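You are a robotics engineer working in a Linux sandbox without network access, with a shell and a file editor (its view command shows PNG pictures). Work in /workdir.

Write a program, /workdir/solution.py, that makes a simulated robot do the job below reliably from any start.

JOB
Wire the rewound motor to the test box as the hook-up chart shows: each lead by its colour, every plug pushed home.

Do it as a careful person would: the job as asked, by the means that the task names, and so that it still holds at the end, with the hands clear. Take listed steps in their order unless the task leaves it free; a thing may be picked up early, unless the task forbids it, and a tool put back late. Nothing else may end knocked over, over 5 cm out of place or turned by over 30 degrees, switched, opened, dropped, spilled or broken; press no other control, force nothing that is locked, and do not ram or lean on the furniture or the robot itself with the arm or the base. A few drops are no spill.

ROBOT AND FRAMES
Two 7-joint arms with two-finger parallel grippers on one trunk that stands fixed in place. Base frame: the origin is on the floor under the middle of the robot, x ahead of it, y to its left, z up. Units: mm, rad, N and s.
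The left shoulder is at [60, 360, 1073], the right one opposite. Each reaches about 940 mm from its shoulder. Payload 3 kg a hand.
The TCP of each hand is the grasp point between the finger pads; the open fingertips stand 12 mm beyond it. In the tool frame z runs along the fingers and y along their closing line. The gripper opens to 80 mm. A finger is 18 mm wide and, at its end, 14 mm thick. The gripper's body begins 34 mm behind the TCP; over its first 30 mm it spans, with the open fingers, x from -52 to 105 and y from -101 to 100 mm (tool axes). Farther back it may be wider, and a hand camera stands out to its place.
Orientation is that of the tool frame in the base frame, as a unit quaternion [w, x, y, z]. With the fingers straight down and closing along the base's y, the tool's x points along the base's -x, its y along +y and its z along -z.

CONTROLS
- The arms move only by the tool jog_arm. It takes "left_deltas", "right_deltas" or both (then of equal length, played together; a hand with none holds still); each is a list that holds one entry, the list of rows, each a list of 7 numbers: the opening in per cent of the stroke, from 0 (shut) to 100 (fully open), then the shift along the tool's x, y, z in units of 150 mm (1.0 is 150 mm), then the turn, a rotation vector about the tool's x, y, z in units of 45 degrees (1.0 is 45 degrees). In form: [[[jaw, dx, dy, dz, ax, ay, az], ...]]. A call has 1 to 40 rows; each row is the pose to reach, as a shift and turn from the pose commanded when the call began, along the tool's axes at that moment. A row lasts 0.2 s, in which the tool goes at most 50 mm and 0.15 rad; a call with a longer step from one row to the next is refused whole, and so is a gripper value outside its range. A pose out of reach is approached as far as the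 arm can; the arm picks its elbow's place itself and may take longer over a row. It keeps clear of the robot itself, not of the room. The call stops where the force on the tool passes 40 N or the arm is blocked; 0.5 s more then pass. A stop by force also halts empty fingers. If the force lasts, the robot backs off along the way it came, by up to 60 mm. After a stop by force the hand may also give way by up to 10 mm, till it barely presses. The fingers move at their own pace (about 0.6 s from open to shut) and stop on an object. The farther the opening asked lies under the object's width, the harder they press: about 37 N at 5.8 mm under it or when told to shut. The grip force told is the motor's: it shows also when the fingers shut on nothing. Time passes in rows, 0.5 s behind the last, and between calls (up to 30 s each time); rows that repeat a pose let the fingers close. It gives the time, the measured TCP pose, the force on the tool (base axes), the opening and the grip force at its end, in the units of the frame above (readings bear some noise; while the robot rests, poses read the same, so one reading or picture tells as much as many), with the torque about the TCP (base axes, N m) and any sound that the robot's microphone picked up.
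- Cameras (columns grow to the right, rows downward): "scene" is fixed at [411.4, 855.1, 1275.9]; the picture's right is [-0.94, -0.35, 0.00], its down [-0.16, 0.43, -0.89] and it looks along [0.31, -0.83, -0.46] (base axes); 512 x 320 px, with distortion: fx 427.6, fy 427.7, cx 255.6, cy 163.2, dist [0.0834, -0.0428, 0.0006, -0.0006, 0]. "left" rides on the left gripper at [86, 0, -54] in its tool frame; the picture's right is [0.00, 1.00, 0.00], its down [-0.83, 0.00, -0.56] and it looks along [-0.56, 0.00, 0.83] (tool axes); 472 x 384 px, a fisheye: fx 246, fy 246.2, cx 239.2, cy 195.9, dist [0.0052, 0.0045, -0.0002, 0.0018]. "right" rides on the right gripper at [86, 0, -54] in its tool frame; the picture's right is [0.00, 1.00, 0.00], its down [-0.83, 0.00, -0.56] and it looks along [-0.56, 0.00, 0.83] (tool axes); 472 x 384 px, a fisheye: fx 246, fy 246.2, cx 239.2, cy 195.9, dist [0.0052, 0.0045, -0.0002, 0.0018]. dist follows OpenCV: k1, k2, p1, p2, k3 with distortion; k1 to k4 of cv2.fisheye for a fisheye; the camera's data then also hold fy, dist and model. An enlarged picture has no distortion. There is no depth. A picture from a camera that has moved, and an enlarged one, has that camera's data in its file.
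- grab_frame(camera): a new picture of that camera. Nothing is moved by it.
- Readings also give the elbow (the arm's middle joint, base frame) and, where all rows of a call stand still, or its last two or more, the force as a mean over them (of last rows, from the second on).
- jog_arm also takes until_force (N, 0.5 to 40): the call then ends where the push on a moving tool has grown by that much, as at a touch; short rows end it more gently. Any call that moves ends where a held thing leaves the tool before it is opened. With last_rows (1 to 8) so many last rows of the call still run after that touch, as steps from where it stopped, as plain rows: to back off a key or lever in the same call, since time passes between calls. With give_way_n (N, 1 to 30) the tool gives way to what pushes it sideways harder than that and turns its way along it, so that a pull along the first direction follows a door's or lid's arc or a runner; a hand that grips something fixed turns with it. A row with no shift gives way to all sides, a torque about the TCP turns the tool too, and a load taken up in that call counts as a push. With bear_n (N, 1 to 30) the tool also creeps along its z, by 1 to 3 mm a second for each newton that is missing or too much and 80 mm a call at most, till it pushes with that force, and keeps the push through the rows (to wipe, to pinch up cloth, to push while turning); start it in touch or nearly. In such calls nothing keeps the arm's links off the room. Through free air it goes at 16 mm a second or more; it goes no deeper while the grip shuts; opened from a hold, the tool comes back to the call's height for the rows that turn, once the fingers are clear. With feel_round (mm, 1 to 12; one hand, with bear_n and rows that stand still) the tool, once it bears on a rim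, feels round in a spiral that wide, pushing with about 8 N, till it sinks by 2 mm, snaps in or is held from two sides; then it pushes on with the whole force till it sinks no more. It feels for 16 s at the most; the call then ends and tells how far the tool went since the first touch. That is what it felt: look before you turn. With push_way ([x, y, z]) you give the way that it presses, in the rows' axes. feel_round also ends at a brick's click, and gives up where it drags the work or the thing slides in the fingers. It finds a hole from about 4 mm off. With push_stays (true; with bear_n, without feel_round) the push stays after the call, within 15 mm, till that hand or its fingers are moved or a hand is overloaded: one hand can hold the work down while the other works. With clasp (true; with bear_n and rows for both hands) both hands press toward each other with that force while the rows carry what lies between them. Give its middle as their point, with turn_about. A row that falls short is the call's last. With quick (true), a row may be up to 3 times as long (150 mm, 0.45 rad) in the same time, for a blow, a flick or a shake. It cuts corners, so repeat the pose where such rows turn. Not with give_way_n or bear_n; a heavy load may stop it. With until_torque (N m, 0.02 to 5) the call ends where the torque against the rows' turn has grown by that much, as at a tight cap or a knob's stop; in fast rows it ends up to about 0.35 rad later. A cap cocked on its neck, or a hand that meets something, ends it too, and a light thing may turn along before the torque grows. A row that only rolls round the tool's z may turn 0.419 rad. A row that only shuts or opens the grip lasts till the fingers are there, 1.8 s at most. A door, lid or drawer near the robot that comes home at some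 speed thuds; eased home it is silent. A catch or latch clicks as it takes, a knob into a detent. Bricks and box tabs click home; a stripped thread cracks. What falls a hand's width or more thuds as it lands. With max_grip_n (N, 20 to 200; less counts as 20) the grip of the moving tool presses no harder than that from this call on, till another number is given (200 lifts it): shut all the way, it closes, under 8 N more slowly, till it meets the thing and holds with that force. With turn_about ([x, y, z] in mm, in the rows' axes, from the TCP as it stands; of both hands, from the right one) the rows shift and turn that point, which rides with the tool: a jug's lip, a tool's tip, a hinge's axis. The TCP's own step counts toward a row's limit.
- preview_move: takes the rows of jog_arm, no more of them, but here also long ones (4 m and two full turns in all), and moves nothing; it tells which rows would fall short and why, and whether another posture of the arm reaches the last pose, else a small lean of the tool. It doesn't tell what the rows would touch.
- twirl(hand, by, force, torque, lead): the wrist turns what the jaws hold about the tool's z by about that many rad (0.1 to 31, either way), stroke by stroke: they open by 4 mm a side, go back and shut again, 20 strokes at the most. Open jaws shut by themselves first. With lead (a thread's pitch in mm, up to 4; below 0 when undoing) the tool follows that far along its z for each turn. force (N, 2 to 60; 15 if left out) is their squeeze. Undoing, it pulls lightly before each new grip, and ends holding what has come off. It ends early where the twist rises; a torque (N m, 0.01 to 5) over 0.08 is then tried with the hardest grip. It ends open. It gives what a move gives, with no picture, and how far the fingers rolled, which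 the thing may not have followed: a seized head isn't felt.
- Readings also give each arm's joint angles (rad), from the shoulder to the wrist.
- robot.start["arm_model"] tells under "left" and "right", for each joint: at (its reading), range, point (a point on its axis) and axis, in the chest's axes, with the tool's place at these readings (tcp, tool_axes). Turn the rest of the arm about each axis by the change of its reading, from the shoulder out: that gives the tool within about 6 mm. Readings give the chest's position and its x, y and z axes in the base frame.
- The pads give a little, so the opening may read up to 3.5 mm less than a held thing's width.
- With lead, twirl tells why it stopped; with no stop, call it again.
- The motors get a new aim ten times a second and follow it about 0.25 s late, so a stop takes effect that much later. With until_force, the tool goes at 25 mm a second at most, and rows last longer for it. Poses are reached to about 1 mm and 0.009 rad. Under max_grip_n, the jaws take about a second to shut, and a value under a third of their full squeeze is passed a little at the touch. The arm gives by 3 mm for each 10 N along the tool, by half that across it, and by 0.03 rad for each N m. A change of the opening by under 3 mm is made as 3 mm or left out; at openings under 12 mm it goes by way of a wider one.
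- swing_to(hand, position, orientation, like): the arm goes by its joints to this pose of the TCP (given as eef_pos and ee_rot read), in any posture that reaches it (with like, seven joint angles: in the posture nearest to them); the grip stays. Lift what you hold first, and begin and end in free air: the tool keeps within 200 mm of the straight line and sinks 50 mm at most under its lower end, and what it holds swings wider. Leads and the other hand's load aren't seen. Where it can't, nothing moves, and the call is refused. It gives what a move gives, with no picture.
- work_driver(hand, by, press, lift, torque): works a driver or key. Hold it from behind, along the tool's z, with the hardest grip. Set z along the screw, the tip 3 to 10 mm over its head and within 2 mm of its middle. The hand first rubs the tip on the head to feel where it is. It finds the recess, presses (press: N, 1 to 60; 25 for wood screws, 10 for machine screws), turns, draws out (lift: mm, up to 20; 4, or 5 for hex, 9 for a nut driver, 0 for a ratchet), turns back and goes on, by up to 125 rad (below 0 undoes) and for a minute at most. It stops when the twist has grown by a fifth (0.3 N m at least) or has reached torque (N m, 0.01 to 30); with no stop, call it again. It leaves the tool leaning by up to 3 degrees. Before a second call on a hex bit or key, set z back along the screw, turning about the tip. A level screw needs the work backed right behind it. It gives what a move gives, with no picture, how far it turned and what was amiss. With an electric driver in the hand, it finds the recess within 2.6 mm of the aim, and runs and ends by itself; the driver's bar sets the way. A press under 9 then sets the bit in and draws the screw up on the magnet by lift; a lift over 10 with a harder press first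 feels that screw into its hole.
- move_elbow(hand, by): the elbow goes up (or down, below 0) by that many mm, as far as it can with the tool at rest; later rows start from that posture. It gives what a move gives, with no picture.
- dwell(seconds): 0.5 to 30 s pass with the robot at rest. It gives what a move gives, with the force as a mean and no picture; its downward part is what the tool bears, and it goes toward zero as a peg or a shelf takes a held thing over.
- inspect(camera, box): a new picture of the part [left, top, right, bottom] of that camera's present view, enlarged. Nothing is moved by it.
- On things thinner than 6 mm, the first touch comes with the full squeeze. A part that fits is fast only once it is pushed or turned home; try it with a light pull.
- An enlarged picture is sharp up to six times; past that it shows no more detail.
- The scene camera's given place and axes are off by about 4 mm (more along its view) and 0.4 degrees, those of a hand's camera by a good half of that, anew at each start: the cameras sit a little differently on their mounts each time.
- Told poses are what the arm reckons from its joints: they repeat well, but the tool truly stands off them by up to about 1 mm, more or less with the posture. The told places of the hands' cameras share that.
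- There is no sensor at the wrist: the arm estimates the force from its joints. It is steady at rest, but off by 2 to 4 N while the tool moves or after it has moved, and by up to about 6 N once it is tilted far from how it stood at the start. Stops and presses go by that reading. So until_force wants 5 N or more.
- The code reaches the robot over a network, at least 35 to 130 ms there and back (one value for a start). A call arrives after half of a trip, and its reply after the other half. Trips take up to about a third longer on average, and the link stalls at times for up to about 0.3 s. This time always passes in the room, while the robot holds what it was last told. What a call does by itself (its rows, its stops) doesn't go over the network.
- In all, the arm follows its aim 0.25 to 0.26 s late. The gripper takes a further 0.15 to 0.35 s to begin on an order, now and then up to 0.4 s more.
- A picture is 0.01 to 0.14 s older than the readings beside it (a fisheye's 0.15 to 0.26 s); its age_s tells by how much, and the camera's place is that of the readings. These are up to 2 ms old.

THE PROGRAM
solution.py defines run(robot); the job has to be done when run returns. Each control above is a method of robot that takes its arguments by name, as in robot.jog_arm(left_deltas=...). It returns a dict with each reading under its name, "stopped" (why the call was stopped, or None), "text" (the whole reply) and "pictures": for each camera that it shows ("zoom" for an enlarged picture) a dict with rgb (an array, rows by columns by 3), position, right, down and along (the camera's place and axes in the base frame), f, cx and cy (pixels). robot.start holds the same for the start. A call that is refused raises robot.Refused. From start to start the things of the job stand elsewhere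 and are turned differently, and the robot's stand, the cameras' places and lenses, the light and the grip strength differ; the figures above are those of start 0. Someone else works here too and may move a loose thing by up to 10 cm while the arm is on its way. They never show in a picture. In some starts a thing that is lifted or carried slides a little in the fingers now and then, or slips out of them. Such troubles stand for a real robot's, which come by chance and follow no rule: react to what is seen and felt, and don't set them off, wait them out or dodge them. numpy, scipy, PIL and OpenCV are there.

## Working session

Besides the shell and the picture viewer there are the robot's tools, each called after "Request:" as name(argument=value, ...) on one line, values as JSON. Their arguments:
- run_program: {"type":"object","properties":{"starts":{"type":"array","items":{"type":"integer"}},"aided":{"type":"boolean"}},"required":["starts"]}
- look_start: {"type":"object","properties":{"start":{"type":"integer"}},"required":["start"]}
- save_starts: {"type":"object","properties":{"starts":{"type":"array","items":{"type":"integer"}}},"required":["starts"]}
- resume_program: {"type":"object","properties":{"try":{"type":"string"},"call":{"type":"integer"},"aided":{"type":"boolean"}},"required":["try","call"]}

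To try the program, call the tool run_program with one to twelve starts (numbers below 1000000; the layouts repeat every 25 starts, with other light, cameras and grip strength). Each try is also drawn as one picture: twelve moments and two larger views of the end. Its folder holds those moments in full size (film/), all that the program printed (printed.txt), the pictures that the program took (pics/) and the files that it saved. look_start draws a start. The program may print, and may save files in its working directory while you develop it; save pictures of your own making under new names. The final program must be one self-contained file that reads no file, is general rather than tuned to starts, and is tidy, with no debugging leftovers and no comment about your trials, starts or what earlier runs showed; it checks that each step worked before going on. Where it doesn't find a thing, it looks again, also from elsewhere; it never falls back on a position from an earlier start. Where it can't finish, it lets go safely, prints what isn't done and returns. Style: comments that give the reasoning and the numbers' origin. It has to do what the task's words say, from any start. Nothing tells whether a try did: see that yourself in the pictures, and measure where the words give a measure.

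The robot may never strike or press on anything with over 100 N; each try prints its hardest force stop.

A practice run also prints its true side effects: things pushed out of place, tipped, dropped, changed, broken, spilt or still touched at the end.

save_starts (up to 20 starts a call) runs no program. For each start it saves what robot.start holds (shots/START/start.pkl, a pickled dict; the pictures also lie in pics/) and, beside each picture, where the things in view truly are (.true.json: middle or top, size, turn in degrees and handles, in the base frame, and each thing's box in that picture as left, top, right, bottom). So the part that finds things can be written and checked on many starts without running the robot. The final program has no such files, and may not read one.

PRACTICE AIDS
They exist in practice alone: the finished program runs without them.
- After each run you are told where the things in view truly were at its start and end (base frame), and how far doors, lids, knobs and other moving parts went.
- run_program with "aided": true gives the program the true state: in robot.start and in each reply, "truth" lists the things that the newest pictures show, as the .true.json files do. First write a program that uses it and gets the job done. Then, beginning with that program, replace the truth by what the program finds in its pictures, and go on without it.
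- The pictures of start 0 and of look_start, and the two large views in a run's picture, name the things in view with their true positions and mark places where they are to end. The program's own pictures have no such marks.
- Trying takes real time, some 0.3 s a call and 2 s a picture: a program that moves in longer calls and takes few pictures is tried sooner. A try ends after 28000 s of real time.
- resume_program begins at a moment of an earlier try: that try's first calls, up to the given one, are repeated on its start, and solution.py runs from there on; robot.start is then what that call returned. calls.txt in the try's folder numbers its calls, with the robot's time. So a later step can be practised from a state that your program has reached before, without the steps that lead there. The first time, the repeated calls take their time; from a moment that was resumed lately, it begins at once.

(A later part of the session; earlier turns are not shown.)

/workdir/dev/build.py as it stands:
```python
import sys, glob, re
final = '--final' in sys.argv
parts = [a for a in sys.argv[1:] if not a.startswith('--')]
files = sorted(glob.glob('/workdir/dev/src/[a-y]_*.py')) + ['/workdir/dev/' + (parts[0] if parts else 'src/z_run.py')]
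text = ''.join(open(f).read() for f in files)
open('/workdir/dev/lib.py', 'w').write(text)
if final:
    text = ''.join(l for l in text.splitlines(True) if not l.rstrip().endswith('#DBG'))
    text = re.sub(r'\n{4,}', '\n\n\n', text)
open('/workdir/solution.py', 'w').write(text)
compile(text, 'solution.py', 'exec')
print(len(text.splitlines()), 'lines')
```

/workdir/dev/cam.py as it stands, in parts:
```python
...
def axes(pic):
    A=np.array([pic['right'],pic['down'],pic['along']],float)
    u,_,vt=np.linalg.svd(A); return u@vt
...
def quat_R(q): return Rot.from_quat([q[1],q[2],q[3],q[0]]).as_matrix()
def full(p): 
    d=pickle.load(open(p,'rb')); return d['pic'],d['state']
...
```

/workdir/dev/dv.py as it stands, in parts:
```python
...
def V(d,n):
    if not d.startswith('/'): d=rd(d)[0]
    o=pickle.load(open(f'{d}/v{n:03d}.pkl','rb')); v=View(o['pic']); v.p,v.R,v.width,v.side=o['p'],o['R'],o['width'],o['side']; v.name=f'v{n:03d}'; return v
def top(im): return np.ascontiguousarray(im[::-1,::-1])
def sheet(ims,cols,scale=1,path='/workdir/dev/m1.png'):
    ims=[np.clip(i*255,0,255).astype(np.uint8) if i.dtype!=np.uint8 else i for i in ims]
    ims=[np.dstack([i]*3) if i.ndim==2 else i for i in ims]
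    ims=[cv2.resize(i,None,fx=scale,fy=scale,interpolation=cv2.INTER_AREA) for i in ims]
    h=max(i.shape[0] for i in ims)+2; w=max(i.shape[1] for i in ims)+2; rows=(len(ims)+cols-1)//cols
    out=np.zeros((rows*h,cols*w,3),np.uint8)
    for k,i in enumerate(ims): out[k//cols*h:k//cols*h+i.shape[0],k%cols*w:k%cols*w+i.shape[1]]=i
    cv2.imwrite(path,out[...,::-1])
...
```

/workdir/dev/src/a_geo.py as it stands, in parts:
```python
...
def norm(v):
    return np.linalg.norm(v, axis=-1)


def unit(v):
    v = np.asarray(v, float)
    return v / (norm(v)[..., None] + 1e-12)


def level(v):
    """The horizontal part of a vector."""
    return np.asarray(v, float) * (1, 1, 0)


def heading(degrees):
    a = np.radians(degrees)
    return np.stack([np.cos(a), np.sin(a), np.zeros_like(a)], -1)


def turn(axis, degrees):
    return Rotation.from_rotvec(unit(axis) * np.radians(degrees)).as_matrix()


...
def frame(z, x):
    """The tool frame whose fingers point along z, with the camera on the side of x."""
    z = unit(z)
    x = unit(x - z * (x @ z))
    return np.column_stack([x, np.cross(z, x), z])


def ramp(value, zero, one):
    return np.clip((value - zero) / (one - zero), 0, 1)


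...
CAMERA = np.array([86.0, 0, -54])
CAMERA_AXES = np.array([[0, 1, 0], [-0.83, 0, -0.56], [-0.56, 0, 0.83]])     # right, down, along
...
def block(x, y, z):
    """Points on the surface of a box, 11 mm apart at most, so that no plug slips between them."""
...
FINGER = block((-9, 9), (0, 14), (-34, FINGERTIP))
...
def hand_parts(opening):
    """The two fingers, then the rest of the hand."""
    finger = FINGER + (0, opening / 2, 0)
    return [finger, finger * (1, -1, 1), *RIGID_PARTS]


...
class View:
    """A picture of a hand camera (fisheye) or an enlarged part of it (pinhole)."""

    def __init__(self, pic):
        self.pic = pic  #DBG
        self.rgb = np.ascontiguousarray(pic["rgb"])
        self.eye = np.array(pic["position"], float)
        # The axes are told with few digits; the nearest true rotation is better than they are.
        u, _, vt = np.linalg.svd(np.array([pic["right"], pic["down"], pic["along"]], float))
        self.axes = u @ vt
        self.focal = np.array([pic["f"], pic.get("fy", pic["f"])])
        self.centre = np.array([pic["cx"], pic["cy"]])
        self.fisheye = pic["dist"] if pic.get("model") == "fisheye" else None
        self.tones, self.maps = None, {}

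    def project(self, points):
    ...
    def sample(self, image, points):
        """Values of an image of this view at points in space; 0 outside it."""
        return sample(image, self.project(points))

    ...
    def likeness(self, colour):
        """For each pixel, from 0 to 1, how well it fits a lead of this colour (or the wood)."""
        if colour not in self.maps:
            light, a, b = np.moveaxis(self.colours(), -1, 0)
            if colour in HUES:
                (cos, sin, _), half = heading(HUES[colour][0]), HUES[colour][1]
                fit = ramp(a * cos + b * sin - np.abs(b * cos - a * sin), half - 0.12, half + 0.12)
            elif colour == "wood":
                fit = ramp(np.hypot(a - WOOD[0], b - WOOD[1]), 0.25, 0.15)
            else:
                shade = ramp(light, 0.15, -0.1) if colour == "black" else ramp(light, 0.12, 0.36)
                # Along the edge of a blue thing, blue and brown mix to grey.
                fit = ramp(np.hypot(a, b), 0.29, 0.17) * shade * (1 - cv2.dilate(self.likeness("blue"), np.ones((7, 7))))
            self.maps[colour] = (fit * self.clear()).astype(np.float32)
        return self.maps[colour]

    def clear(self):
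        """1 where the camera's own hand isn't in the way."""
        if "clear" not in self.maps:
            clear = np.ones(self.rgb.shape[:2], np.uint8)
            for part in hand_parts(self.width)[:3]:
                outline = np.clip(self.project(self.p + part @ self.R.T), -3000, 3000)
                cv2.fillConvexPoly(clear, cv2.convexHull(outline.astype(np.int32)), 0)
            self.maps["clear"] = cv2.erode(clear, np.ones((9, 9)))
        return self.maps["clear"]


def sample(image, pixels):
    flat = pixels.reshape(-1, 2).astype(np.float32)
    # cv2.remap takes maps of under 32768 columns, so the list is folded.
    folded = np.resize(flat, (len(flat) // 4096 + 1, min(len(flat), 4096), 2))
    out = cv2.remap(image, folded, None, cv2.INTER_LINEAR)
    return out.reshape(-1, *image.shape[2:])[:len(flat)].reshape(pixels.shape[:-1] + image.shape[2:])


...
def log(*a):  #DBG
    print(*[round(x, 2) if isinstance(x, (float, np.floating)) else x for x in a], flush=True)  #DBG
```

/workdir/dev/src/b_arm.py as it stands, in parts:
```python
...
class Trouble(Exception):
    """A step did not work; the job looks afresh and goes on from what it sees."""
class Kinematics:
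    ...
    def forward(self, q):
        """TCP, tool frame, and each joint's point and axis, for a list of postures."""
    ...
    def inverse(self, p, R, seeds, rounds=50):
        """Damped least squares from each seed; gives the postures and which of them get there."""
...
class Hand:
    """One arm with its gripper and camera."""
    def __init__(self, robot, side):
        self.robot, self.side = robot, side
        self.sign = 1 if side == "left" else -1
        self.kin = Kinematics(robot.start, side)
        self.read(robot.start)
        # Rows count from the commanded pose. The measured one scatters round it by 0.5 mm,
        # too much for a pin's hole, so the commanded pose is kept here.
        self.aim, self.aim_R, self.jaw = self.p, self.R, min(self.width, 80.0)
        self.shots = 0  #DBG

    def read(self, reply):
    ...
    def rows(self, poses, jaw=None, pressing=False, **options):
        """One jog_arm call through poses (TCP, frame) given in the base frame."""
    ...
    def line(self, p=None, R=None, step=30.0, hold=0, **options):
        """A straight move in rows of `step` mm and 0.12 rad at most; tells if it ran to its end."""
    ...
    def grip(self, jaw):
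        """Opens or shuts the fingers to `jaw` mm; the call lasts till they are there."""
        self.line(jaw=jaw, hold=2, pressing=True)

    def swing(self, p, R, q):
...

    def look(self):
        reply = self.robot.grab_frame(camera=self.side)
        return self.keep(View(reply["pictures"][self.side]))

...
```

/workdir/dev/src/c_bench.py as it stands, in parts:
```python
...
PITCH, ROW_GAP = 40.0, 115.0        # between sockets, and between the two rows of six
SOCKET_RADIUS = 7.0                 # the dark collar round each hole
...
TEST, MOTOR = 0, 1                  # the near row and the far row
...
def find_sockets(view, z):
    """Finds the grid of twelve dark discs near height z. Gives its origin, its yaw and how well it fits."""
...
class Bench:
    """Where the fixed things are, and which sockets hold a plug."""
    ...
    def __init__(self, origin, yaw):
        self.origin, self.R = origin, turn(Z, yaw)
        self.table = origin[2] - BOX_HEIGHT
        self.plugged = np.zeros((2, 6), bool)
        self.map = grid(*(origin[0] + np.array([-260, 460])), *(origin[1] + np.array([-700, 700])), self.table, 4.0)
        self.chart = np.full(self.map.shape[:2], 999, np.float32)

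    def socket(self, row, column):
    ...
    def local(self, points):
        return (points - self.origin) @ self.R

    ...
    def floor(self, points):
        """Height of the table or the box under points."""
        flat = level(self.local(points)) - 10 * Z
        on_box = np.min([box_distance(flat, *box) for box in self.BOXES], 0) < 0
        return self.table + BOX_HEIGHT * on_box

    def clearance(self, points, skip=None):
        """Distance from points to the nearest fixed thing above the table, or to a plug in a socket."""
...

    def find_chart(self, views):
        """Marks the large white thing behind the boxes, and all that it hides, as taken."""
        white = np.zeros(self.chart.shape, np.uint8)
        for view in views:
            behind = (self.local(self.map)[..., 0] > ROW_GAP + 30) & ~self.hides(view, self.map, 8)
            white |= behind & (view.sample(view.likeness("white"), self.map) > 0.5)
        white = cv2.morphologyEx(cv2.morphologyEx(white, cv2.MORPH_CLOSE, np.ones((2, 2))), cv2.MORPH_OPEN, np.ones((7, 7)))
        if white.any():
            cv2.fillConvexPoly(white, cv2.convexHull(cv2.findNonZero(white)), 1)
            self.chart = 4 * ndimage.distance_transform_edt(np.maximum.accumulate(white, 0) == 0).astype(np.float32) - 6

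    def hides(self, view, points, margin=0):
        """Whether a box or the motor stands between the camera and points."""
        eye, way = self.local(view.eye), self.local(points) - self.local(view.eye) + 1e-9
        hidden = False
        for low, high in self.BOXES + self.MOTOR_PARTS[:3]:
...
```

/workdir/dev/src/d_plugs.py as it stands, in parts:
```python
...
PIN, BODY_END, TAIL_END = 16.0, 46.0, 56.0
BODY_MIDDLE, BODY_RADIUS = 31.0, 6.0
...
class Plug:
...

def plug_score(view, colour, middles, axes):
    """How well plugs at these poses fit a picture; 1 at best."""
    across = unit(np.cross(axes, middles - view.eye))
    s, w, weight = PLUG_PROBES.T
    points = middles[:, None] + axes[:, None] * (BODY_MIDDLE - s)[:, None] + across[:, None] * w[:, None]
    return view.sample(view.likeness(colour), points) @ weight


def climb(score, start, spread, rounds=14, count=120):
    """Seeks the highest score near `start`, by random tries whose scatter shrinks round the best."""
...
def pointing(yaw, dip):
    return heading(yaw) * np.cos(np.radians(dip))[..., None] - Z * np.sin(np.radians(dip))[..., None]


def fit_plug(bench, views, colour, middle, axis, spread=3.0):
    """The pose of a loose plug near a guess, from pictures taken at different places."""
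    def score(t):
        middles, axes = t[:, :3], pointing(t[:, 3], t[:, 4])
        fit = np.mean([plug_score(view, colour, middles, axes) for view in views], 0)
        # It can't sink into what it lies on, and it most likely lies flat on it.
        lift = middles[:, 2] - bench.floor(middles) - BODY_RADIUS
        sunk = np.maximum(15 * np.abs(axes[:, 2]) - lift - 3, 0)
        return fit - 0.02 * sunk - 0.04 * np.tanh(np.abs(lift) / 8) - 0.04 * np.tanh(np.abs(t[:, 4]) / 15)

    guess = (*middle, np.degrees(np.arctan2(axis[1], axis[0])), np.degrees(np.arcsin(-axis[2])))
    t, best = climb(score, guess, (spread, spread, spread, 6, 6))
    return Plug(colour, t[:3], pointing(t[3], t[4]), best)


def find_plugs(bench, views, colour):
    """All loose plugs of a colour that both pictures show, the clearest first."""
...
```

View /workdir/dev/m1.png

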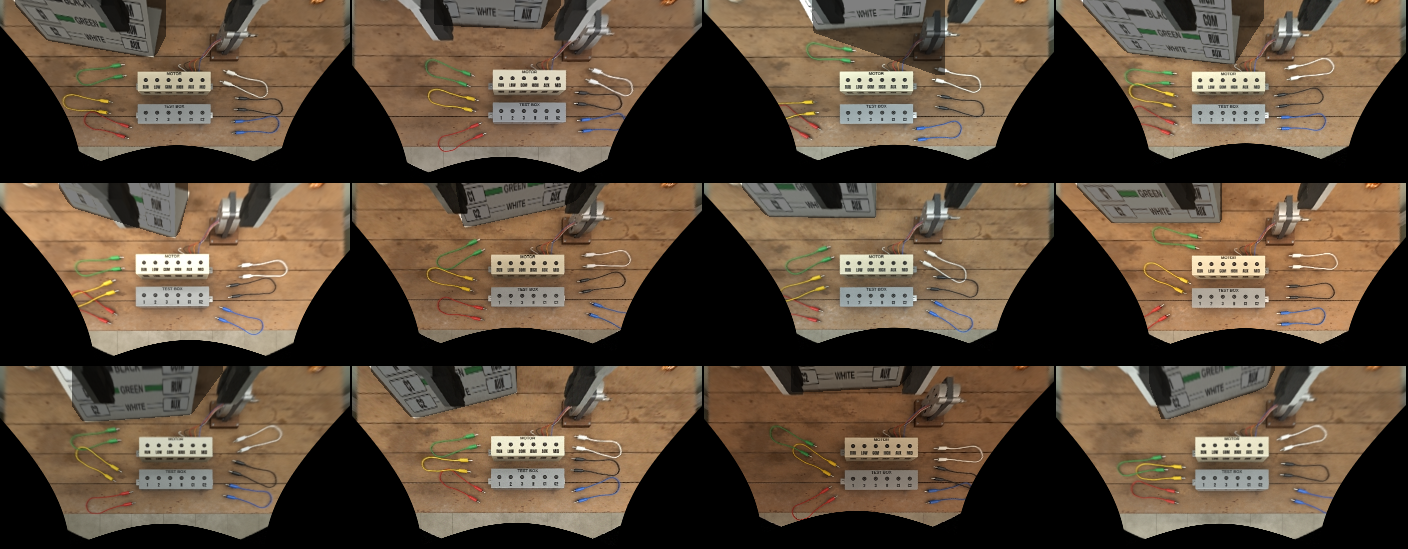

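```bash
cd /workdir/dev && python - <<'E'
s=open('src/a_geo.py').read()
s=s.replace('''    def __init__(self, pic):
        self.pic = pic  #DBG
''','''    def __init__(self, pic, p, R, width):
        self.p, self.R, self.width = p, R, width        # how its hand stood
        self.pic = pic  #DBG
''')
s=s.replace("self.tones, self.maps = None, {}","self.tones, self.maps, self.bench = None, {}, None")
s=s.replace('''np.ones((7, 7))))
            self.maps[colour] = (fit * self.clear()).astype(np.float32)
''','''np.ones((7, 7))))
                fit = fit * self.outside(self.bench.solids, 7)       # the boxes and the motor are grey too
            own = [self.p + part @ self.R.T for part in hand_parts(self.width)[:3]]
            self.maps[colour] = (fit * self.outside(own, 9)).astype(np.float32)
''')
a=s.index('    def clear(self):'); b=s.index('def sample(image, pixels)')
s=s[:a]+'''    def outside(self, solids, margin):
        """1 outside the outlines of convex solids, each given as points."""
        mask = np.ones(self.rgb.shape[:2], np.uint8)
        for points in solids:
            points = points[unit(points - self.eye) @ self.axes[2] > 0.2]
            if len(points) > 2:
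                cv2.fillConvexPoly(mask, cv2.convexHull(self.project(points).astype(np.int32)), 0)
        return cv2.erode(mask, np.ones((margin, margin)))


'''+s[b:]
open('src/a_geo.py','w').write(s)

s=open('src/c_bench.py').read()
s=s[:s.index('    def find_chart')]+'''    def find_chart(self, views):
        """Marks the large white thing behind the boxes, and all that lies behind it, as taken."""
        taken = np.zeros(self.chart.shape, np.uint8)
        for view in views:
            white = (self.local(self.map)[..., 0] > ROW_GAP + 30) & (view.sample(view.likeness("white"), self.map) > 0.5)
            # Closing fills the print in, opening takes the white lead out.
            white = ndimage.binary_opening(ndimage.binary_closing(white, np.ones((3, 3))), np.ones((6, 6)))
            labels, count = ndimage.label(white)
            for label in range(1, count + 1):
                if (labels == label).sum() > 300:
                    taken[labels == label] = 1
        if taken.any():
            cv2.fillConvexPoly(taken, cv2.convexHull(cv2.findNonZero(taken)), 1)
            self.chart = 4 * ndimage.distance_transform_edt(np.maximum.accumulate(taken, 0) == 0).astype(np.float32) - 6
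'''
s=s.replace('''        self.chart = np.full(self.map.shape[:2], 999, np.float32)
''','''        self.chart = np.full(self.map.shape[:2], 999, np.float32)       # distance to the chart's foot
        self.solids = [origin + block(*zip(low, high)) @ self.R.T for low, high in self.BOXES + self.TABS + self.MOTOR_PARTS[:3]]
''')
s=s.replace("-60)","-40)")
open('src/c_bench.py','w').write(s)

s=open('src/b_arm.py').read()
s=s[:s.index('    def look(self):')]+'''    def posture(self, p, R, bench, near=None):
        """Joint angles for a pose, close to `near` and with reach to spare; None if there are none."""
        near = self.q if near is None else near
        out = p - self.kin.shoulder
        if norm(out) > 945:
            return None
        # Both arms count their first joint inward. The wrist may be flipped, and turned any way round.
        inward = -self.sign * np.arctan2(out[1], out[0])
        seeds = [near] + [(inward + swivel, 0.7, -swivel, 1.5, flip, 0.8, roll)
                          for flip, swivel in ((0, 0), (-1.1, 0.3), (-2.1, 0.4), (2.1, -0.4)) for roll in (-3, -1.4, 0.2, 1.6)]
        q, ok = self.kin.inverse(p + 10 * unit(out), R, seeds)
        q, ok = self.kin.inverse(p, R, q[ok], 12) if ok.any() else (q, ok)
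        if not ok.any():
            return None
        q = q[ok]
        joints = self.kin.forward(q)[2]
        links = np.stack([joints[:, 3], (joints[:, 3] + joints[:, 5]) / 2, joints[:, 5], joints[:, 6]], 1)
        free = (bench.clearance(links).min(1) > 55) & (links[..., 2].min(1) > bench.table + 55)
        room = np.minimum(q - self.kin.limits[:, 0], self.kin.limits[:, 1] - q).min(1)
        cost = norm((q - near) * (1, 1, 1, 1, 0.6, 0.6, 0.4)) + 0.5 * np.abs(q[:, 2]) + 3 * ramp(room, 0.3, 0)
        return q[free][cost[free].argmin()] if free.any() else None

    def travel(self, bench, p, R, over):
        """Goes up till the hand is `over` mm above the table, across, and down to the pose."""
        def lifted(point, R):
            drop = (np.vstack(hand_parts(self.jaw)) @ R[2]).min()
            return level(point) + Z * max(point[2], bench.table + over - drop)

        start, end = lifted(self.aim, self.aim_R), lifted(p, R)
        if start[2] > self.aim[2] + 3 and not self.line(start):
            raise Trouble("something is in the way of lifting the hand")
        q0, q1 = self.q, self.posture(end, R, bench)
        if q1 is None:
            raise Trouble("no posture reaches the place")
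        # Left to itself the arm runs into its joints' stops in a large turn, and one long swing
        # strays too far. So the joints' way is cut into pieces, each put back on the straight line.
        n = int(np.ceil(np.abs(q1 - q0).max() / 0.9))
        for s in np.arange(1, n) / n:
            q = q0[None] + s * (q1 - q0)
            R_between = self.kin.forward(q)[1][0]
            q = self.kin.inverse(lifted(start + s * (end - start), R_between), R_between, q)[0]
            at, R_between = self.kin.forward(q)[:2]
            self.swing(at[0], R_between[0], q[0])
        self.swing(end, R, q1)
        if end[2] > p[2] + 1 and not self.line(p, R):
            raise Trouble("something is in the way of lowering the hand")

    def look(self, box=None):
        """A picture from the hand's camera, or an enlarged one of the part `box` of it."""
        if box is None:
            pic = self.robot.grab_frame(camera=self.side)["pictures"][self.side]
        else:
            pic = self.robot.inspect(camera=self.side, box=[int(v) for v in box])["pictures"]["zoom"]
        view = View(pic, self.p, self.R, self.width)
        view.bench = self.bench
        Hand.count = getattr(Hand, "count", 0) + 1  #DBG
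        log("   picture", Hand.count, self.side, "t", self.time)  #DBG
        pickle.dump(dict(pic=pic, p=self.p, R=self.R, width=self.width, side=self.side, bench=self.bench and (self.bench.origin, self.bench.R, self.bench.plugged)), open(f"v{Hand.count:03d}.pkl", "wb"))  #DBG
        return view

    def zoom(self, points, margin):
        """An enlarged picture of the smallest square that holds the points, plus `margin` pixels."""
        c = ((np.reshape(points, (-1, 3)) - self.p) @ self.R - CAMERA) @ CAMERA_AXES.T
        uv = unit(c[:, :2]) * np.arctan2(norm(c[:, :2]), c[:, 2])[:, None] * 246 + (239, 196)
        half = np.clip(np.ptp(uv, axis=0).max() / 2 + margin, 39, 150)      # sharp up to six times
        middle = np.clip((uv.max(0) + uv.min(0)) / 2, half, np.array([472, 384]) - half)
        return self.look((*(middle - half), *(middle + half)))
'''
s=s.replace("        self.shots = 0  #DBG\n","        self.bench = None\n")
open('src/b_arm.py','w').write(s)
s=open('dv.py').read()
s=s.replace("v=View(o['pic']); v.p,v.R,v.width,v.side=o['p'],o['R'],o['width'],o['side'];","v=View(o['pic'],o['p'],o['R'],o['width']); v.side=o['side']; bb=o.get('bench')\n    if bb: v.bench=Bench(bb[0],np.degrees(np.arctan2(bb[1][1,0],bb[1][0,0]))); v.bench.plugged=bb[2]\n   ")
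open('dv.py','w').write(s)
E
cat > src/e_fine.py <<'E'


# ---------------------------------------------------------------- measuring close up

def slopes(view, blur):
    """How sharply the colour changes along the picture's rows and along its columns."""
    c = cv2.GaussianBlur(np.sqrt(view.rgb.astype(np.float32)), (0, 0), blur)
    # The root keeps one glaring edge from outvoting many faint ones.
    return [np.sqrt(blur * norm(cv2.Sobel(c, -1, dx, 1 - dx)) + 0.3) for dx in (1, 0)]


def outline(eye_along, eye_off):
    """Points (along, across, toward the eye) on a plug's sides and on its ends, as seen from an eye."""
    sides = [(s, side * r, r * r / eye_off) for side in (-1, 1) for s, r in
             [(s, 2.0) for s in np.arange(3, 15.0)] + [(s, 5.95) for s in np.arange(18, 45, 2.0)]
             + [(s, np.interp(s, (BODY_END, TAIL_END), (3.5, 2.75))) for s in np.arange(47, 56, 2.0)]]
    ends = []
    # Each end is chamfered: of its two rims, the one that looks farthest out makes the outline.
    for way, rims, across in ((-1, ((0, 1.0), (1.2, 1.75), (2.5, 2.0)), np.linspace(-0.8, 0.8, 10)),
                              (-1, ((PIN, 5.0), (PIN + 1, 6.0)), np.outer((-1, 1), np.linspace(2.7, 4.7, 6)).ravel()),
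                              (1, ((BODY_END, 5.0), (BODY_END - 1, 6.0)), np.outer((-1, 1), np.linspace(3.9, 4.8, 5)).ravel())):
        for w in across:
            choices = [(s, w, m * np.sqrt(r * r - w * w)) for s, r in rims for m in (-1, 1)]
            ends.append(max(choices, key=lambda c: way * (c[0] - eye_along) / (eye_off - c[2])))
    return np.array(sides), np.array(ends)


def measure_held(view, tip, axis, doubt=1.0):
    """Fits the outline of the plug in the fingers. Tip and axis are in the tool frame, as guess and as result."""
    eye = (view.eye - view.p) @ view.R
    toward = unit((eye - tip) - axis * ((eye - tip) @ axis))
    across = np.cross(axis, toward)
    parts = outline((tip - eye) @ axis, (eye - tip) @ toward)
    # Unknowns: the shift (3), two tilts, and the width, which varies as the faceted body is rolled.
    spread = np.array([2.5 * doubt, 2.0, 2.0, 1.5 * doubt, 1.0, 0.015])

    def pose(t):
        middle = tip - 36 * axis + t[:, :1] * axis + t[:, 1:2] * across + t[:, 2:3] * toward
        return middle, unit(axis + np.radians(t[:, 3:4]) * toward + np.radians(t[:, 4:5]) * across)

    def edges(t, images):
        middle, a = pose(t)
        w = unit(np.cross(a, toward))
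        total = 0
        for part, image in zip(parts, images):
            radial = part[:, 1:2] * w[:, None] + part[:, 2:3] * np.cross(w, a)[:, None]
            points = middle[:, None] + (36 - part[:, :1]) * a[:, None] + radial * (1 + t[:, None, 5:])
            total = total + view.sample(image, view.p + points @ view.R.T).mean(1)
        return total - 0.01 * ((t / spread) ** 2).sum(1)

    pixel = norm(eye - tip) / view.focal[0]
    coarse, fine = slopes(view, 0.45 / pixel), slopes(view, 1.5)
    shifts = np.array([(a, b, 0, c, 0, 0) for a in np.linspace(-3, 3, 25) for b in np.linspace(-2.5, 2.5, 21)
                       for c in (-2, 0, 2)]) * spread
    starts = shifts[np.argsort(-edges(shifts, coarse))[:12:3]]
    found = [climb(lambda t: edges(t, coarse), t, spread * 0.5, 8)[0] for t in starts]
    t, fit = max((climb(lambda t: edges(t, fine), t, spread * 0.25, 18) for t in found), key=lambda f: f[1])
    middle, a = pose(t[None])
    log("   held", t, "fit", fit, "base", float(fine[0].mean() + fine[1].mean()), "tip", middle[0] + 36 * a[0])  #DBG
    return middle[0] + 36 * a[0], a[0], fit - fine[0].mean() - fine[1].mean()


def measure_socket(views, guess):
    """The middle of the dark collar near `guess`, and how clear its edge is."""
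    rim = heading(np.arange(0, 360, 6.0))

    def contrast(centres, images, gap):
        total = 0
        for view, image in zip(views, images):
            at = view.project(centres[:, None] + SOCKET_RADIUS * rim)
            along = np.roll(at, 1, 1) - np.roll(at, -1, 1)
            out = unit(along[..., ::-1] * (1, -1))
            out *= np.sign(np.sum(out * (at - at.mean(1, keepdims=True)), -1, keepdims=True))
            total = total + np.tanh((sample(image, at + gap * out) - sample(image, at - gap * out)) / 40).mean(1)
        return total / len(views)

    grey = [view.rgb.astype(np.float32).mean(-1) for view in views]
    coarse, fine = ([cv2.GaussianBlur(g, (0, 0), blur) for g in grey] for blur in (4.0, 1.5))
    steps = np.arange(-8, 8.1, 1.0)
    centres = guess + np.stack(np.meshgrid(steps, steps, steps), -1).reshape(-1, 3)
    centre = climb(lambda c: contrast(c, coarse, 4.0), centres[contrast(centres, coarse, 6.0).argmax()], (1, 1, 1), 10)[0]
    return climb(lambda c: contrast(c, fine, 1.0), centre, (0.3, 0.3, 0.3))
E
cat > src/f_job.py <<'E'


# ---------------------------------------------------------------- the job

# The hook-up chart, and the labels of the sockets from the robot's left to its right.
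CHART = {"red": ("1", "LOW"), "blue": ("2", "MID"), "yellow": ("3", "HIGH"),
         "black": ("N", "COM"), "green": ("C1", "RUN"), "white": ("C2", "AUX")}
LABELS = (("1", "2", "3", "N", "C1", "C2"), ("RUN", "LOW", "COM", "HIGH", "AUX", "MID"))

DOWN = frame(-Z, -X)
SCANNING = turn(Y, 15) @ DOWN
PICK_OPENING = 26.0


def column(colour, row):
    return LABELS[row].index(CHART[colour][row])


class Grip:
    """A way to hold a plug: `angle` from the fingers' direction to the plug's, toward the camera."""

    def __init__(self, name, angle, reach):
        self.name, self.angle, self.reach = name, angle, reach      # reach: from the pin's tip to the TCP
        self.axis = turn(Y, angle) @ Z


LEANING, SQUARE = Grip("leaning", 44, 40.0), Grip("square", -90, 37.0)


def upright(axis, lean):
    """The tool frame in which a plug along `axis` (tool frame) points down, the hand leaning toward `lean`."""
    return frame(-Z, -lean) @ frame(axis, Z).T


def hand_points(p, R, opening):
    return p + np.vstack(hand_parts(opening)) @ R.T


class Job:
    def __init__(self, robot):
        self.hands = self.left, self.right = Hand(robot, "left"), Hand(robot, "right")
        self.bench = None

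    # ------------------------------------------------------------ looking round

    def survey(self):
        left, right = self.hands
        left.line((600, 330, 1010), DOWN, step=45)
        for x, y in ((660, -70), (700, -150), (620, 20)):
            right.line((x, y, 1020), DOWN, step=45, hold=1, jaw=80)
            view = right.look()
            origin, yaw, fit = find_sockets(view, 760)
            if fit > 0.7:
                break
        else:
            raise Trouble("the two socket boxes are not in sight")
        self.bench = left.bench = right.bench = view.bench = bench = Bench(origin, yaw)
        # The picture gives the height to 4 mm only; a touch beside the test box's sockets tells it exactly.
        right.line(origin - 22 * X + 45 * Z, jaw=0)
        right.line(right.aim - 28 * Z)
        if right.line(right.aim - 20 * Z, step=2, until_force=6):
            raise Trouble("the test box is not where it seemed to be")
        top = right.p[2] - 13.6
        log("touch", top, "seen", origin)  #DBG
        right.line(right.aim + 60 * Z)
        self.bench = left.bench = right.bench = view.bench = Bench(level(origin) + top * Z, yaw)
        self.park(right)
        left.line(self.bench.origin + (60, 200, 260), hold=1, step=45, jaw=80)
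        self.bench.find_chart([view, left.look()])

    def park(self, hand):
        hand.travel(self.bench, np.array([480, hand.sign * 480, self.bench.table + 280]), DOWN, 200)

    def make_room(self, hand):
        other = self.left if hand is self.right else self.right
        if other.sign * other.p[1] < 400 or other.p[2] < self.bench.table + 200:
            self.park(other)

    def scan(self, hand, out):
        """Two pictures of the table from 90 mm apart, `out` mm to the hand's side of the boxes."""
        self.make_room(hand)
        spot = self.bench.origin + (50, hand.sign * out, 210)
        hand.travel(self.bench, spot - 45 * hand.sign * Y, SCANNING, 200)
        hand.line(jaw=80, hold=2)
        views = [hand.look((104, 0, 374, 270))]
        hand.line(spot + 45 * hand.sign * Y, hold=1)
        return views + [hand.look((104, 0, 374, 270))]

    # ------------------------------------------------------------ planning

    def fits(self, p, R, opening, margin, skip=None):
        """Whether the hand has room there; only its fingers may come down to the table."""
        points, n = hand_points(p, R, opening), 2 * len(FINGER)
        room = self.bench.clearance(points, skip)
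        return room[n:].min() > margin and room[:n].min() > 0 and points[n:, 2].min() > self.bench.table + 4

    def pick_pose(self, plug, grip):
        R = frame(plug.axis, Z) @ frame(grip.axis, -Z).T
        # The plug goes as deep between the pads as the surface under the fingertips allows.
        up = frame(plug.axis, Z)[:, 0]
        p = plug.at(grip.reach) + 3 * up
        fingers = hand_points(p, R, PICK_OPENING)[:2 * len(FINGER)]
        sunk = (self.bench.floor(plug.middle) + 1.0 - fingers[:, 2]).max()
        return p + up * max(sunk, 0) / up[2], R

    def plan_pick(self, hand, plug, grip):
        p, R = self.pick_pose(plug, grip)
        if all(self.fits(p + rise * Z, R, PICK_OPENING, 4) for rise in (0, 30, 60)):
            return hand.posture(p, R, self.bench)
        log("   no room", plug, grip.name)  #DBG

    def plan_lean(self, hand, grip, row, col):
        """Which way the hand leans while it plugs in: toward the robot, and to its shoulder if it must."""
        socket = self.bench.socket(row, col)
        for yaw in (0, 10, 20, 30, 40):
            lean = heading(180 - hand.sign * yaw)
            R = upright(grip.axis, lean)
            p = socket + (grip.reach - 8) * Z + 9 * lean
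            if self.fits(p, R, 12, 0, (row, col)) and hand.posture(p, R, self.bench) is not None:
                return lean

    # ------------------------------------------------------------ picking and plugging

    def pick(self, hand, plug, grip):
        """Takes a loose plug. Gives its tip and axis in the tool frame."""
        bench = self.bench
        p, R = self.pick_pose(plug, grip)
        hand.jaw = PICK_OPENING
        hand.travel(bench, p + 50 * Z, R, 170)
        for _ in range(3):
            view = hand.zoom([plug.at(-15), plug.at(75)], 15)
            seen = refit_plug(view, plug)
            log("   close", seen)  #DBG
            if seen.score < 0.7:
                raise Trouble(f"the {plug.colour} plug is no longer there")
            moved, plug = norm(seen.middle - plug.middle), seen
            p, R = self.pick_pose(plug, grip)
            hand.line(p + 14 * Z, R, hold=1)
            if moved < 3 and hand.p[2] < p[2] + 16 and _ > 0:
                break
        hand.line(p, step=4, until_force=8)
        hand.grip(0)
        log("   gripped", hand.width, "z", hand.p[2] - p[2])  #DBG
        if not 10.3 < hand.width < 12.4:
            hand.grip(PICK_OPENING)
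            hand.line(hand.aim + 50 * Z)
            raise Trouble(f"the fingers did not close on the {plug.colour} plug alone")
        tip, axis = (plug.at(0) - hand.p) @ hand.R, plug.axis @ hand.R
        return tip * (1, 0, 1), unit(axis * (1, 0, 1))

    def see_held(self, hand, tip, axis, doubt):
        if not 10.3 < hand.width < 12.4:
            raise Trouble("the plug has slipped out of the fingers")
        view = hand.zoom(hand.p + np.array([tip + 6 * axis, tip - 60 * axis]) @ hand.R.T, 12)
        return measure_held(view, tip, axis, doubt)

    def enter(self, hand, tip, axis, grip, row, col, lean):
        """Brings the held plug over its socket and its pin half-way in."""
        bench, socket = self.bench, self.bench.socket(row, col)
        R = upright(axis, lean)
        hand.travel(bench, socket + 70 * Z - R @ tip, R, 150)
        tip, axis, fit = self.see_held(hand, tip, axis, 1.5)
        R = upright(axis, lean)
        views = []
        for height in ((55, 14) if grip is LEANING else (42, 28)):
            hand.line(socket + height * Z - R @ tip, R, hold=2)
            views.append(hand.zoom(socket, 39))
        hole, clear = measure_socket(views, socket)
        tip, axis, fit = self.see_held(hand, tip, axis, 0.6)
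        log("   hole", hole - socket, clear, "tilt", R @ axis)  #DBG
        offset = hand.p - hand.aim
        for k, (deep, side) in enumerate(((0, 0), (1, 0), (-1, 0), (2, 0), (-2, 0), (0.5, 1), (-0.5, -1), (0.5, -1), (-0.5, 1), (3, 0), (-3, 0))):
            spot = hole - 1.1 * deep * lean + side * np.cross(Z, lean) - R @ tip
            hand.rows([(level(hand.aim) + (spot[2] + 4) * Z, R)] * (k > 0) + [(spot + h * Z, R) for h in (6, 4, 3, 2, 1, 0, -1, -2.5, -4, -5.5, -7)], pressing=True)
            at = hand.p + hand.R @ tip - hole
            log("   poke", deep, side, at, hand.force)  #DBG
            if at[2] < -3.8:
                return tip, axis, hole
        raise Trouble("the pin did not find the hole")

    def push_home(self, hand, tip, axis, grip, hole, lean):
        if grip is LEANING:
            # Leaning this far, the camera would meet the test box. The half-seated plug stands by
            # itself, so the fingers let go and take it again more steeply.
            stem = hand.p + hand.R @ tip
            hand.grip(18)
            R = upright(turn(Y, 32) @ Z, lean)
            hand.line(stem + 39 * Z + 4 * lean, R, hold=1)
            hand.grip(0)
            tip = (stem - hand.p) @ hand.R
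        for force in (28, 30):
            hand.line(hold=14, bear_n=force, push_way=(hand.aim_R.T @ -Z).tolist(), pressing=True)
            depth = hole[2] - (hand.p + hand.R @ tip)[2]
            log("   pushed", depth, (hand.p + hand.R @ tip - hole), hand.force, [l for l in hand.text.split("\n") if "heard" in l or "bear" in l or "crept" in l])  #DBG
            snapped = "snap" in hand.text
            # The push stays on after the call; it is taken off before the fingers open.
            hand.line(hand.aim + 0 * Z, pressing=True)
            log("   after", hand.p + hand.R @ tip - hole, hand.force, hand.p - hand.aim)  #DBG
            if snapped:
                break
        hand.grip(20)
        log("   open", hand.p + hand.R @ tip - hole, hand.force)  #DBG
        hand.aim, hand.aim_R = hand.p, hand.R
        hand.line(hand.aim - 45 * hand.aim_R[:, 2])
        return snapped
E
cat >> src/d_plugs.py <<'E'


def refit_plug(view, plug):
    """The plug's place and heading anew from one close picture; its height and dip are kept."""
    yaw, dip = np.degrees(np.arctan2(plug.axis[1], plug.axis[0])), np.degrees(np.arcsin(-plug.axis[2]))

    def score(t):
        middles = plug.middle + level(t)
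        return plug_score(view, plug.colour, middles, pointing(yaw + t[:, 2], np.full(len(t), dip)), soft=True)

    tries = np.stack(np.meshgrid(np.arange(-15, 16, 3.0), np.arange(-15, 16, 3.0), np.arange(-20, 21, 10.0)), -1).reshape(-1, 3)
    t, best = climb(score, tries[score(tries).argmax()], (2, 2, 5))
    return Plug(plug.colour, plug.middle + level(t), pointing(yaw + t[2], dip), best)
E
python - <<'E'
s=open('/workdir/dev/src/d_plugs.py').read()
s=s.replace('''def plug_score(view, colour, middles, axes):''','''def plug_score(view, colour, middles, axes):''').replace(", soft=True","")
s=s.replace('''    return view.sample(view.likeness(colour), points) @ weight
''','''    return view.sample(view.softened(colour, norm(middles[0] - view.eye)), points) @ weight
''')
s=s.replace('''    return Plug(colour, t[:3], pointing(t[3], t[4]), best)
''','''    rest = bench.floor(t[:3]) + BODY_RADIUS
    if abs(t[2] - rest) < 6 and abs(t[4]) < 12:         # within the pictures' doubt of lying flat
        way = t[:3] - np.mean([view.eye for view in views], 0)
        t = np.array([*(t[:3] + way * (rest - t[2]) / way[2]), t[3], 0])
    return Plug(colour, t[:3], pointing(t[3], t[4]), best)
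''')
open('/workdir/dev/src/d_plugs.py','w').write(s)
s=open('/workdir/dev/src/a_geo.py').read()
s=s.replace('''    def outside(self''','''    def softened(self, colour, distance):
        """The likeness blurred by about 1 mm at that distance, so that a fit has one top and no plateau."""
        key = colour, max(round(0.9 * self.focal[0] / distance), 1)
        if key not in self.maps:
            self.maps[key] = cv2.GaussianBlur(self.likeness(colour), (0, 0), key[1] - 0.3)
        return self.maps[key]

    def outside(self''')
open('/workdir/dev/src/a_geo.py','w').write(s)
E
cat > e2.py <<'E'


def run(robot):
    job = Job(robot)
    job.survey()
    b = job.bench
    for hand, colour in ((job.right, 'blue'), (job.right, 'white'), (job.right, 'black'), (job.left, 'green'), (job.left, 'red'), (job.left, 'yellow')):
        try:
            t = time.time()
            views = job.scan(hand, 270)
            plugs = find_plugs(b, views, colour)
            log(colour, plugs, time.time() - t)
            col = column(colour, MOTOR)
            lean = job.plan_lean(hand, LEANING, MOTOR, col)
            ok = [p for p in plugs if p.score > 0.75 and job.plan_pick(hand, p, LEANING) is not None]
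            log('lean', lean, ok, time.time() - t)
            if lean is None or not ok:
                continue
            tip, axis = job.pick(hand, ok[0], LEANING)
            tip, axis, hole = job.enter(hand, tip, axis, LEANING, MOTOR, col, lean)
            job.push_home(hand, tip, axis, LEANING, hole, lean)
            b.plugged[MOTOR, col] = True
        except Trouble as e:
            log('TROUBLE', e)
    job.scan(job.left, 270); job.scan(job.right, 270); job.scan(job.right, 0)
E
python build.py e2.py; python - <<'E'
from dv import *
import cam
for f,tip,ax in(('005_start0/g1',[20.2,0,35.1],LEANING.axis),('005_start0/g2',[20.2,0,35.1],LEANING.axis),('010_start0/g1',[-37.3,0,7.5],SQUARE.axis),('010_start0/g2',[-37.3,0,7.5],SQUARE.axis),('011_start0/g0',[-37.3,0,7.5],SQUARE.axis),('011_start0/g1',[-37.3,0,7.5],SQUARE.axis),('011_start0/g2',[-37.3,0,7.5],SQUARE.axis)):
    pic,st=cam.full('/workdir/runs/'+f+'.pkl')
    v=View(pic,np.array(st['right_eef_pos']),cam.quat_R(st['right_ee_rot']),11)
    t=time.time(); r=measure_held(v,np.array(tip),ax); print(f,time.time()-t)
E
```

```text
916 lines
   held [ 2.18 -2.28  1.72 -3.29 -0.14  0.01] fit 6.83 base 2.28 tip [21.42 -2.38 36.87]
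005_start0/g1 0.15348410606384277
   held [ 2.39 -2.37  1.87  0.78  0.27  0.  ] fit 7.93 base 2.42 tip [23.55 -2.2  35.18]
005_start0/g2 0.15329909324645996
   held [-1.94  2.3  -0.47 -0.15 -0.45  0.01] fit 6.12 base 1.96 tip [-35.36  -2.02   8.05]
010_start0/g1 0.1485738754272461
   held [-1.9   2.77 -0.41  3.49 -0.12  0.02] fit 6.61 base 2.43 tip [-35.33  -2.7    5.73]
010_start0/g2 0.1476421356201172
   held [-2.17  2.38 -0.37  0.22 -0.29  0.02] fit 5.94 base 2.17 tip [-35.13  -2.19   7.73]
011_start0/g0 0.15193653106689453
   held [-1.85  2.1  -0.29  0.29 -0.39  0.02] fit 6.09 base 2.17 tip [-35.45  -1.86   7.59]
011_start0/g1 0.14739680290222168
   held [-4.8   2.43  0.77  1.9  -0.33  0.01] fit 5.86 base 2.18 tip [-32.48  -2.22   5.54]
011_start0/g2 0.14568543434143066
```

```bash
cd /workdir/dev && cat >> dv.py <<'E'
def draw_held(v,tip,axis,scale=2):
    eye=(v.eye-v.p)@v.R; toward=unit((eye-tip)-axis*((eye-tip)@axis)); w=np.cross(axis,toward)
    im=cv2.resize(v.rgb,None,fx=scale,fy=scale,interpolation=cv2.INTER_CUBIC)
    im=(255*(im/255.)**0.7).astype(np.uint8)
    for part,c in zip(outline((tip-eye)@axis,(eye-tip)@toward),((255,0,0),(0,255,0))):
        P=tip-part[:,:1]*axis+part[:,1:2]*w+part[:,2:3]*toward
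        for u in (v.project(v.p+P@v.R.T)+0.5)*scale-0.5: cv2.circle(im,(int(round(u[0])),int(round(u[1]))),1,c,-1)
    return im
E
python - <<'E'
from dv import *
import cam
ims=[]
for f,tip,ax in(('005_start0/g1',[20.2,0,35.1],LEANING.axis),('005_start0/g2',[20.2,0,35.1],LEANING.axis),('010_start0/g2',[-37.3,0,7.5],SQUARE.axis),('011_start0/g1',[-37.3,0,7.5],SQUARE.axis),('011_start0/g2',[-37.3,0,7.5],SQUARE.axis)):
    pic,st=cam.full('/workdir/runs/'+f+'.pkl')
    v=View(pic,np.array(st['right_eef_pos']),cam.quat_R(st['right_ee_rot']),11)
    r=measure_held(v,np.array(tip),ax); ims.append(draw_held(v,*r[:2])[:,290:590])
sheet(ims,5,1)
E
```

```text
   held [ 2.18 -2.28  1.72 -3.29 -0.14  0.01] fit 6.83 base 2.28 tip [21.42 -2.38 36.87]
   held [ 2.39 -2.37  1.87  0.78  0.27  0.  ] fit 7.93 base 2.42 tip [23.55 -2.2  35.18]
   held [-1.9   2.77 -0.41  3.49 -0.12  0.02] fit 6.61 base 2.43 tip [-35.33  -2.7    5.73]
   held [-1.85  2.1  -0.29  0.29 -0.39  0.02] fit 6.09 base 2.17 tip [-35.45  -1.86   7.59]
   held [-4.8   2.43  0.77  1.9  -0.33  0.01] fit 5.86 base 2.18 tip [-32.48  -2.22   5.54]
```

View /workdir/dev/m1.png

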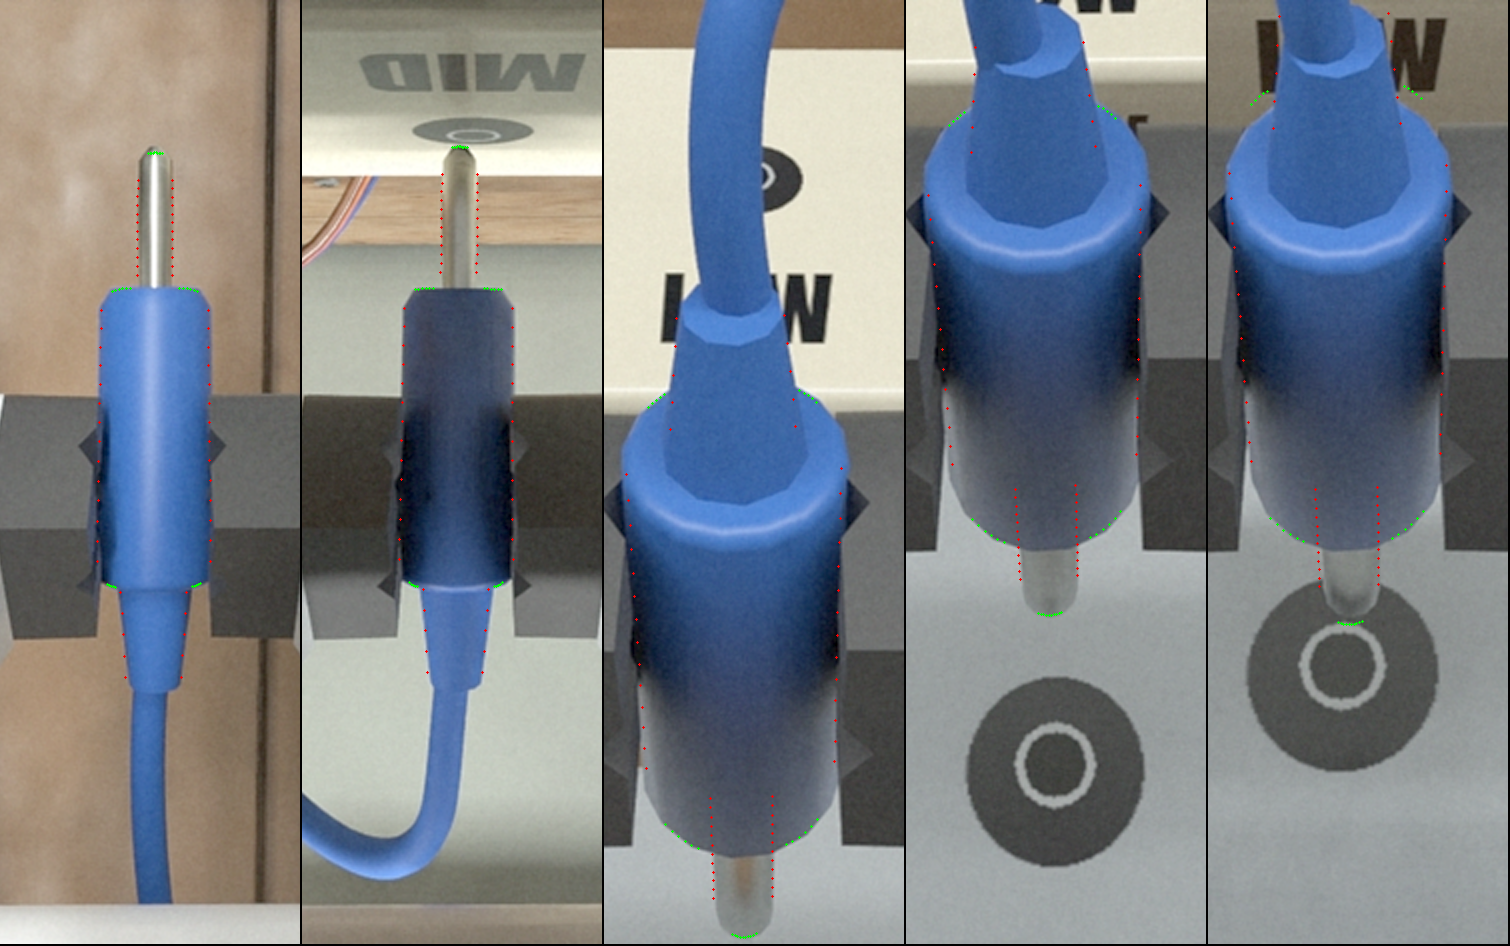

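```bash
cd /workdir/dev && python - <<'E'
s=open('src/e_fine.py').read()
s=s.replace("[(s, 2.0) for s in np.arange(3, 15.0)]","[(s, 1.9) for s in np.arange(3, 15.0)]")
s=s.replace("((0, 1.0), (1.2, 1.75), (2.5, 2.0)), np.linspace(-0.8, 0.8, 10))","((0, 0.9), (1.2, 1.6), (2.2, 1.9)), np.linspace(-0.7, 0.7, 5))")
s=s.replace("np.linspace(3.9, 4.8, 5)).ravel())):","np.linspace(3.9, 4.8, 5)).ravel()),\n                              (1, ((TAIL_END, 2.75),), (-2.5, -2.3, 2.3, 2.5))):")
s=s.replace("return total - 0.01 * ((t / spread) ** 2).sum(1)","return total - np.log1p((t / spread) ** 2) @ (0.05, 0.05, 0.05, 0.2, 0.05, 0.1)")
s=s.replace("1.5 * doubt, 1.0, 0.015","1.0 * doubt, 1.0, 0.015").replace("spread * 0.25, 18)","spread * 0.25, 30)")
open('src/e_fine.py','w').write(s)
E
python build.py e2.py; python - <<'E'
from dv import *
import cam
for f,tip,ax in(('005_start0/g1',[20.2,0,35.1],LEANING.axis),('005_start0/g2',[20.2,0,35.1],LEANING.axis),('005_start0/g5',[20.2,0,35.1],LEANING.axis),('010_start0/g1',[-37.3,0,7.5],SQUARE.axis),('010_start0/g2',[-37.3,0,7.5],SQUARE.axis),('011_start0/g0',[-37.3,0,7.5],SQUARE.axis),('011_start0/g1',[-37.3,0,7.5],SQUARE.axis),('011_start0/g2',[-37.3,0,7.5],SQUARE.axis)):
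    pic,st=cam.full('/workdir/runs/'+f+'.pkl')
    v=View(pic,np.array(st['right_eef_pos']),cam.quat_R(st['right_ee_rot']),11)
    t=time.time(); r=measure_held(v,np.array(tip),ax)
E
```

```text
917 lines
   held [ 2.28 -2.25  2.07  0.02 -0.05  0.  ] fit 6.64 base 2.28 tip [23.28 -2.28 35.29]
   held [ 2.43 -2.37  1.76  0.2   0.41  0.  ] fit 7.77 base 2.42 tip [23.25 -2.1  35.54]
   held [ 2.14 -2.06  0.92  0.06 -0.85  0.  ] fit 7.54 base 2.39 tip [22.38 -2.59 35.97]
   held [-1.94  2.31 -0.46 -0.02 -0.46  0.01] fit 6.02 base 1.96 tip [-35.35  -2.03   7.96]
   held [-4.97  2.6   2.21  0.16  0.23  0.  ] fit 6.16 base 2.43 tip [-32.33  -2.75   5.2 ]
   held [-3.26  2.38  0.4   0.19 -0.34  0.  ] fit 5.61 base 2.17 tip [-34.04  -2.17   6.98]
   held [-2.65  2.05  0.37  0.06 -0.25  0.  ] fit 5.93 base 2.17 tip [-34.65  -1.89   7.07]
   held [-1.9   2.53 -0.38 -0.29 -0.47  0.03] fit 5.04 base 2.18 tip [-35.39  -2.23   8.07]
```

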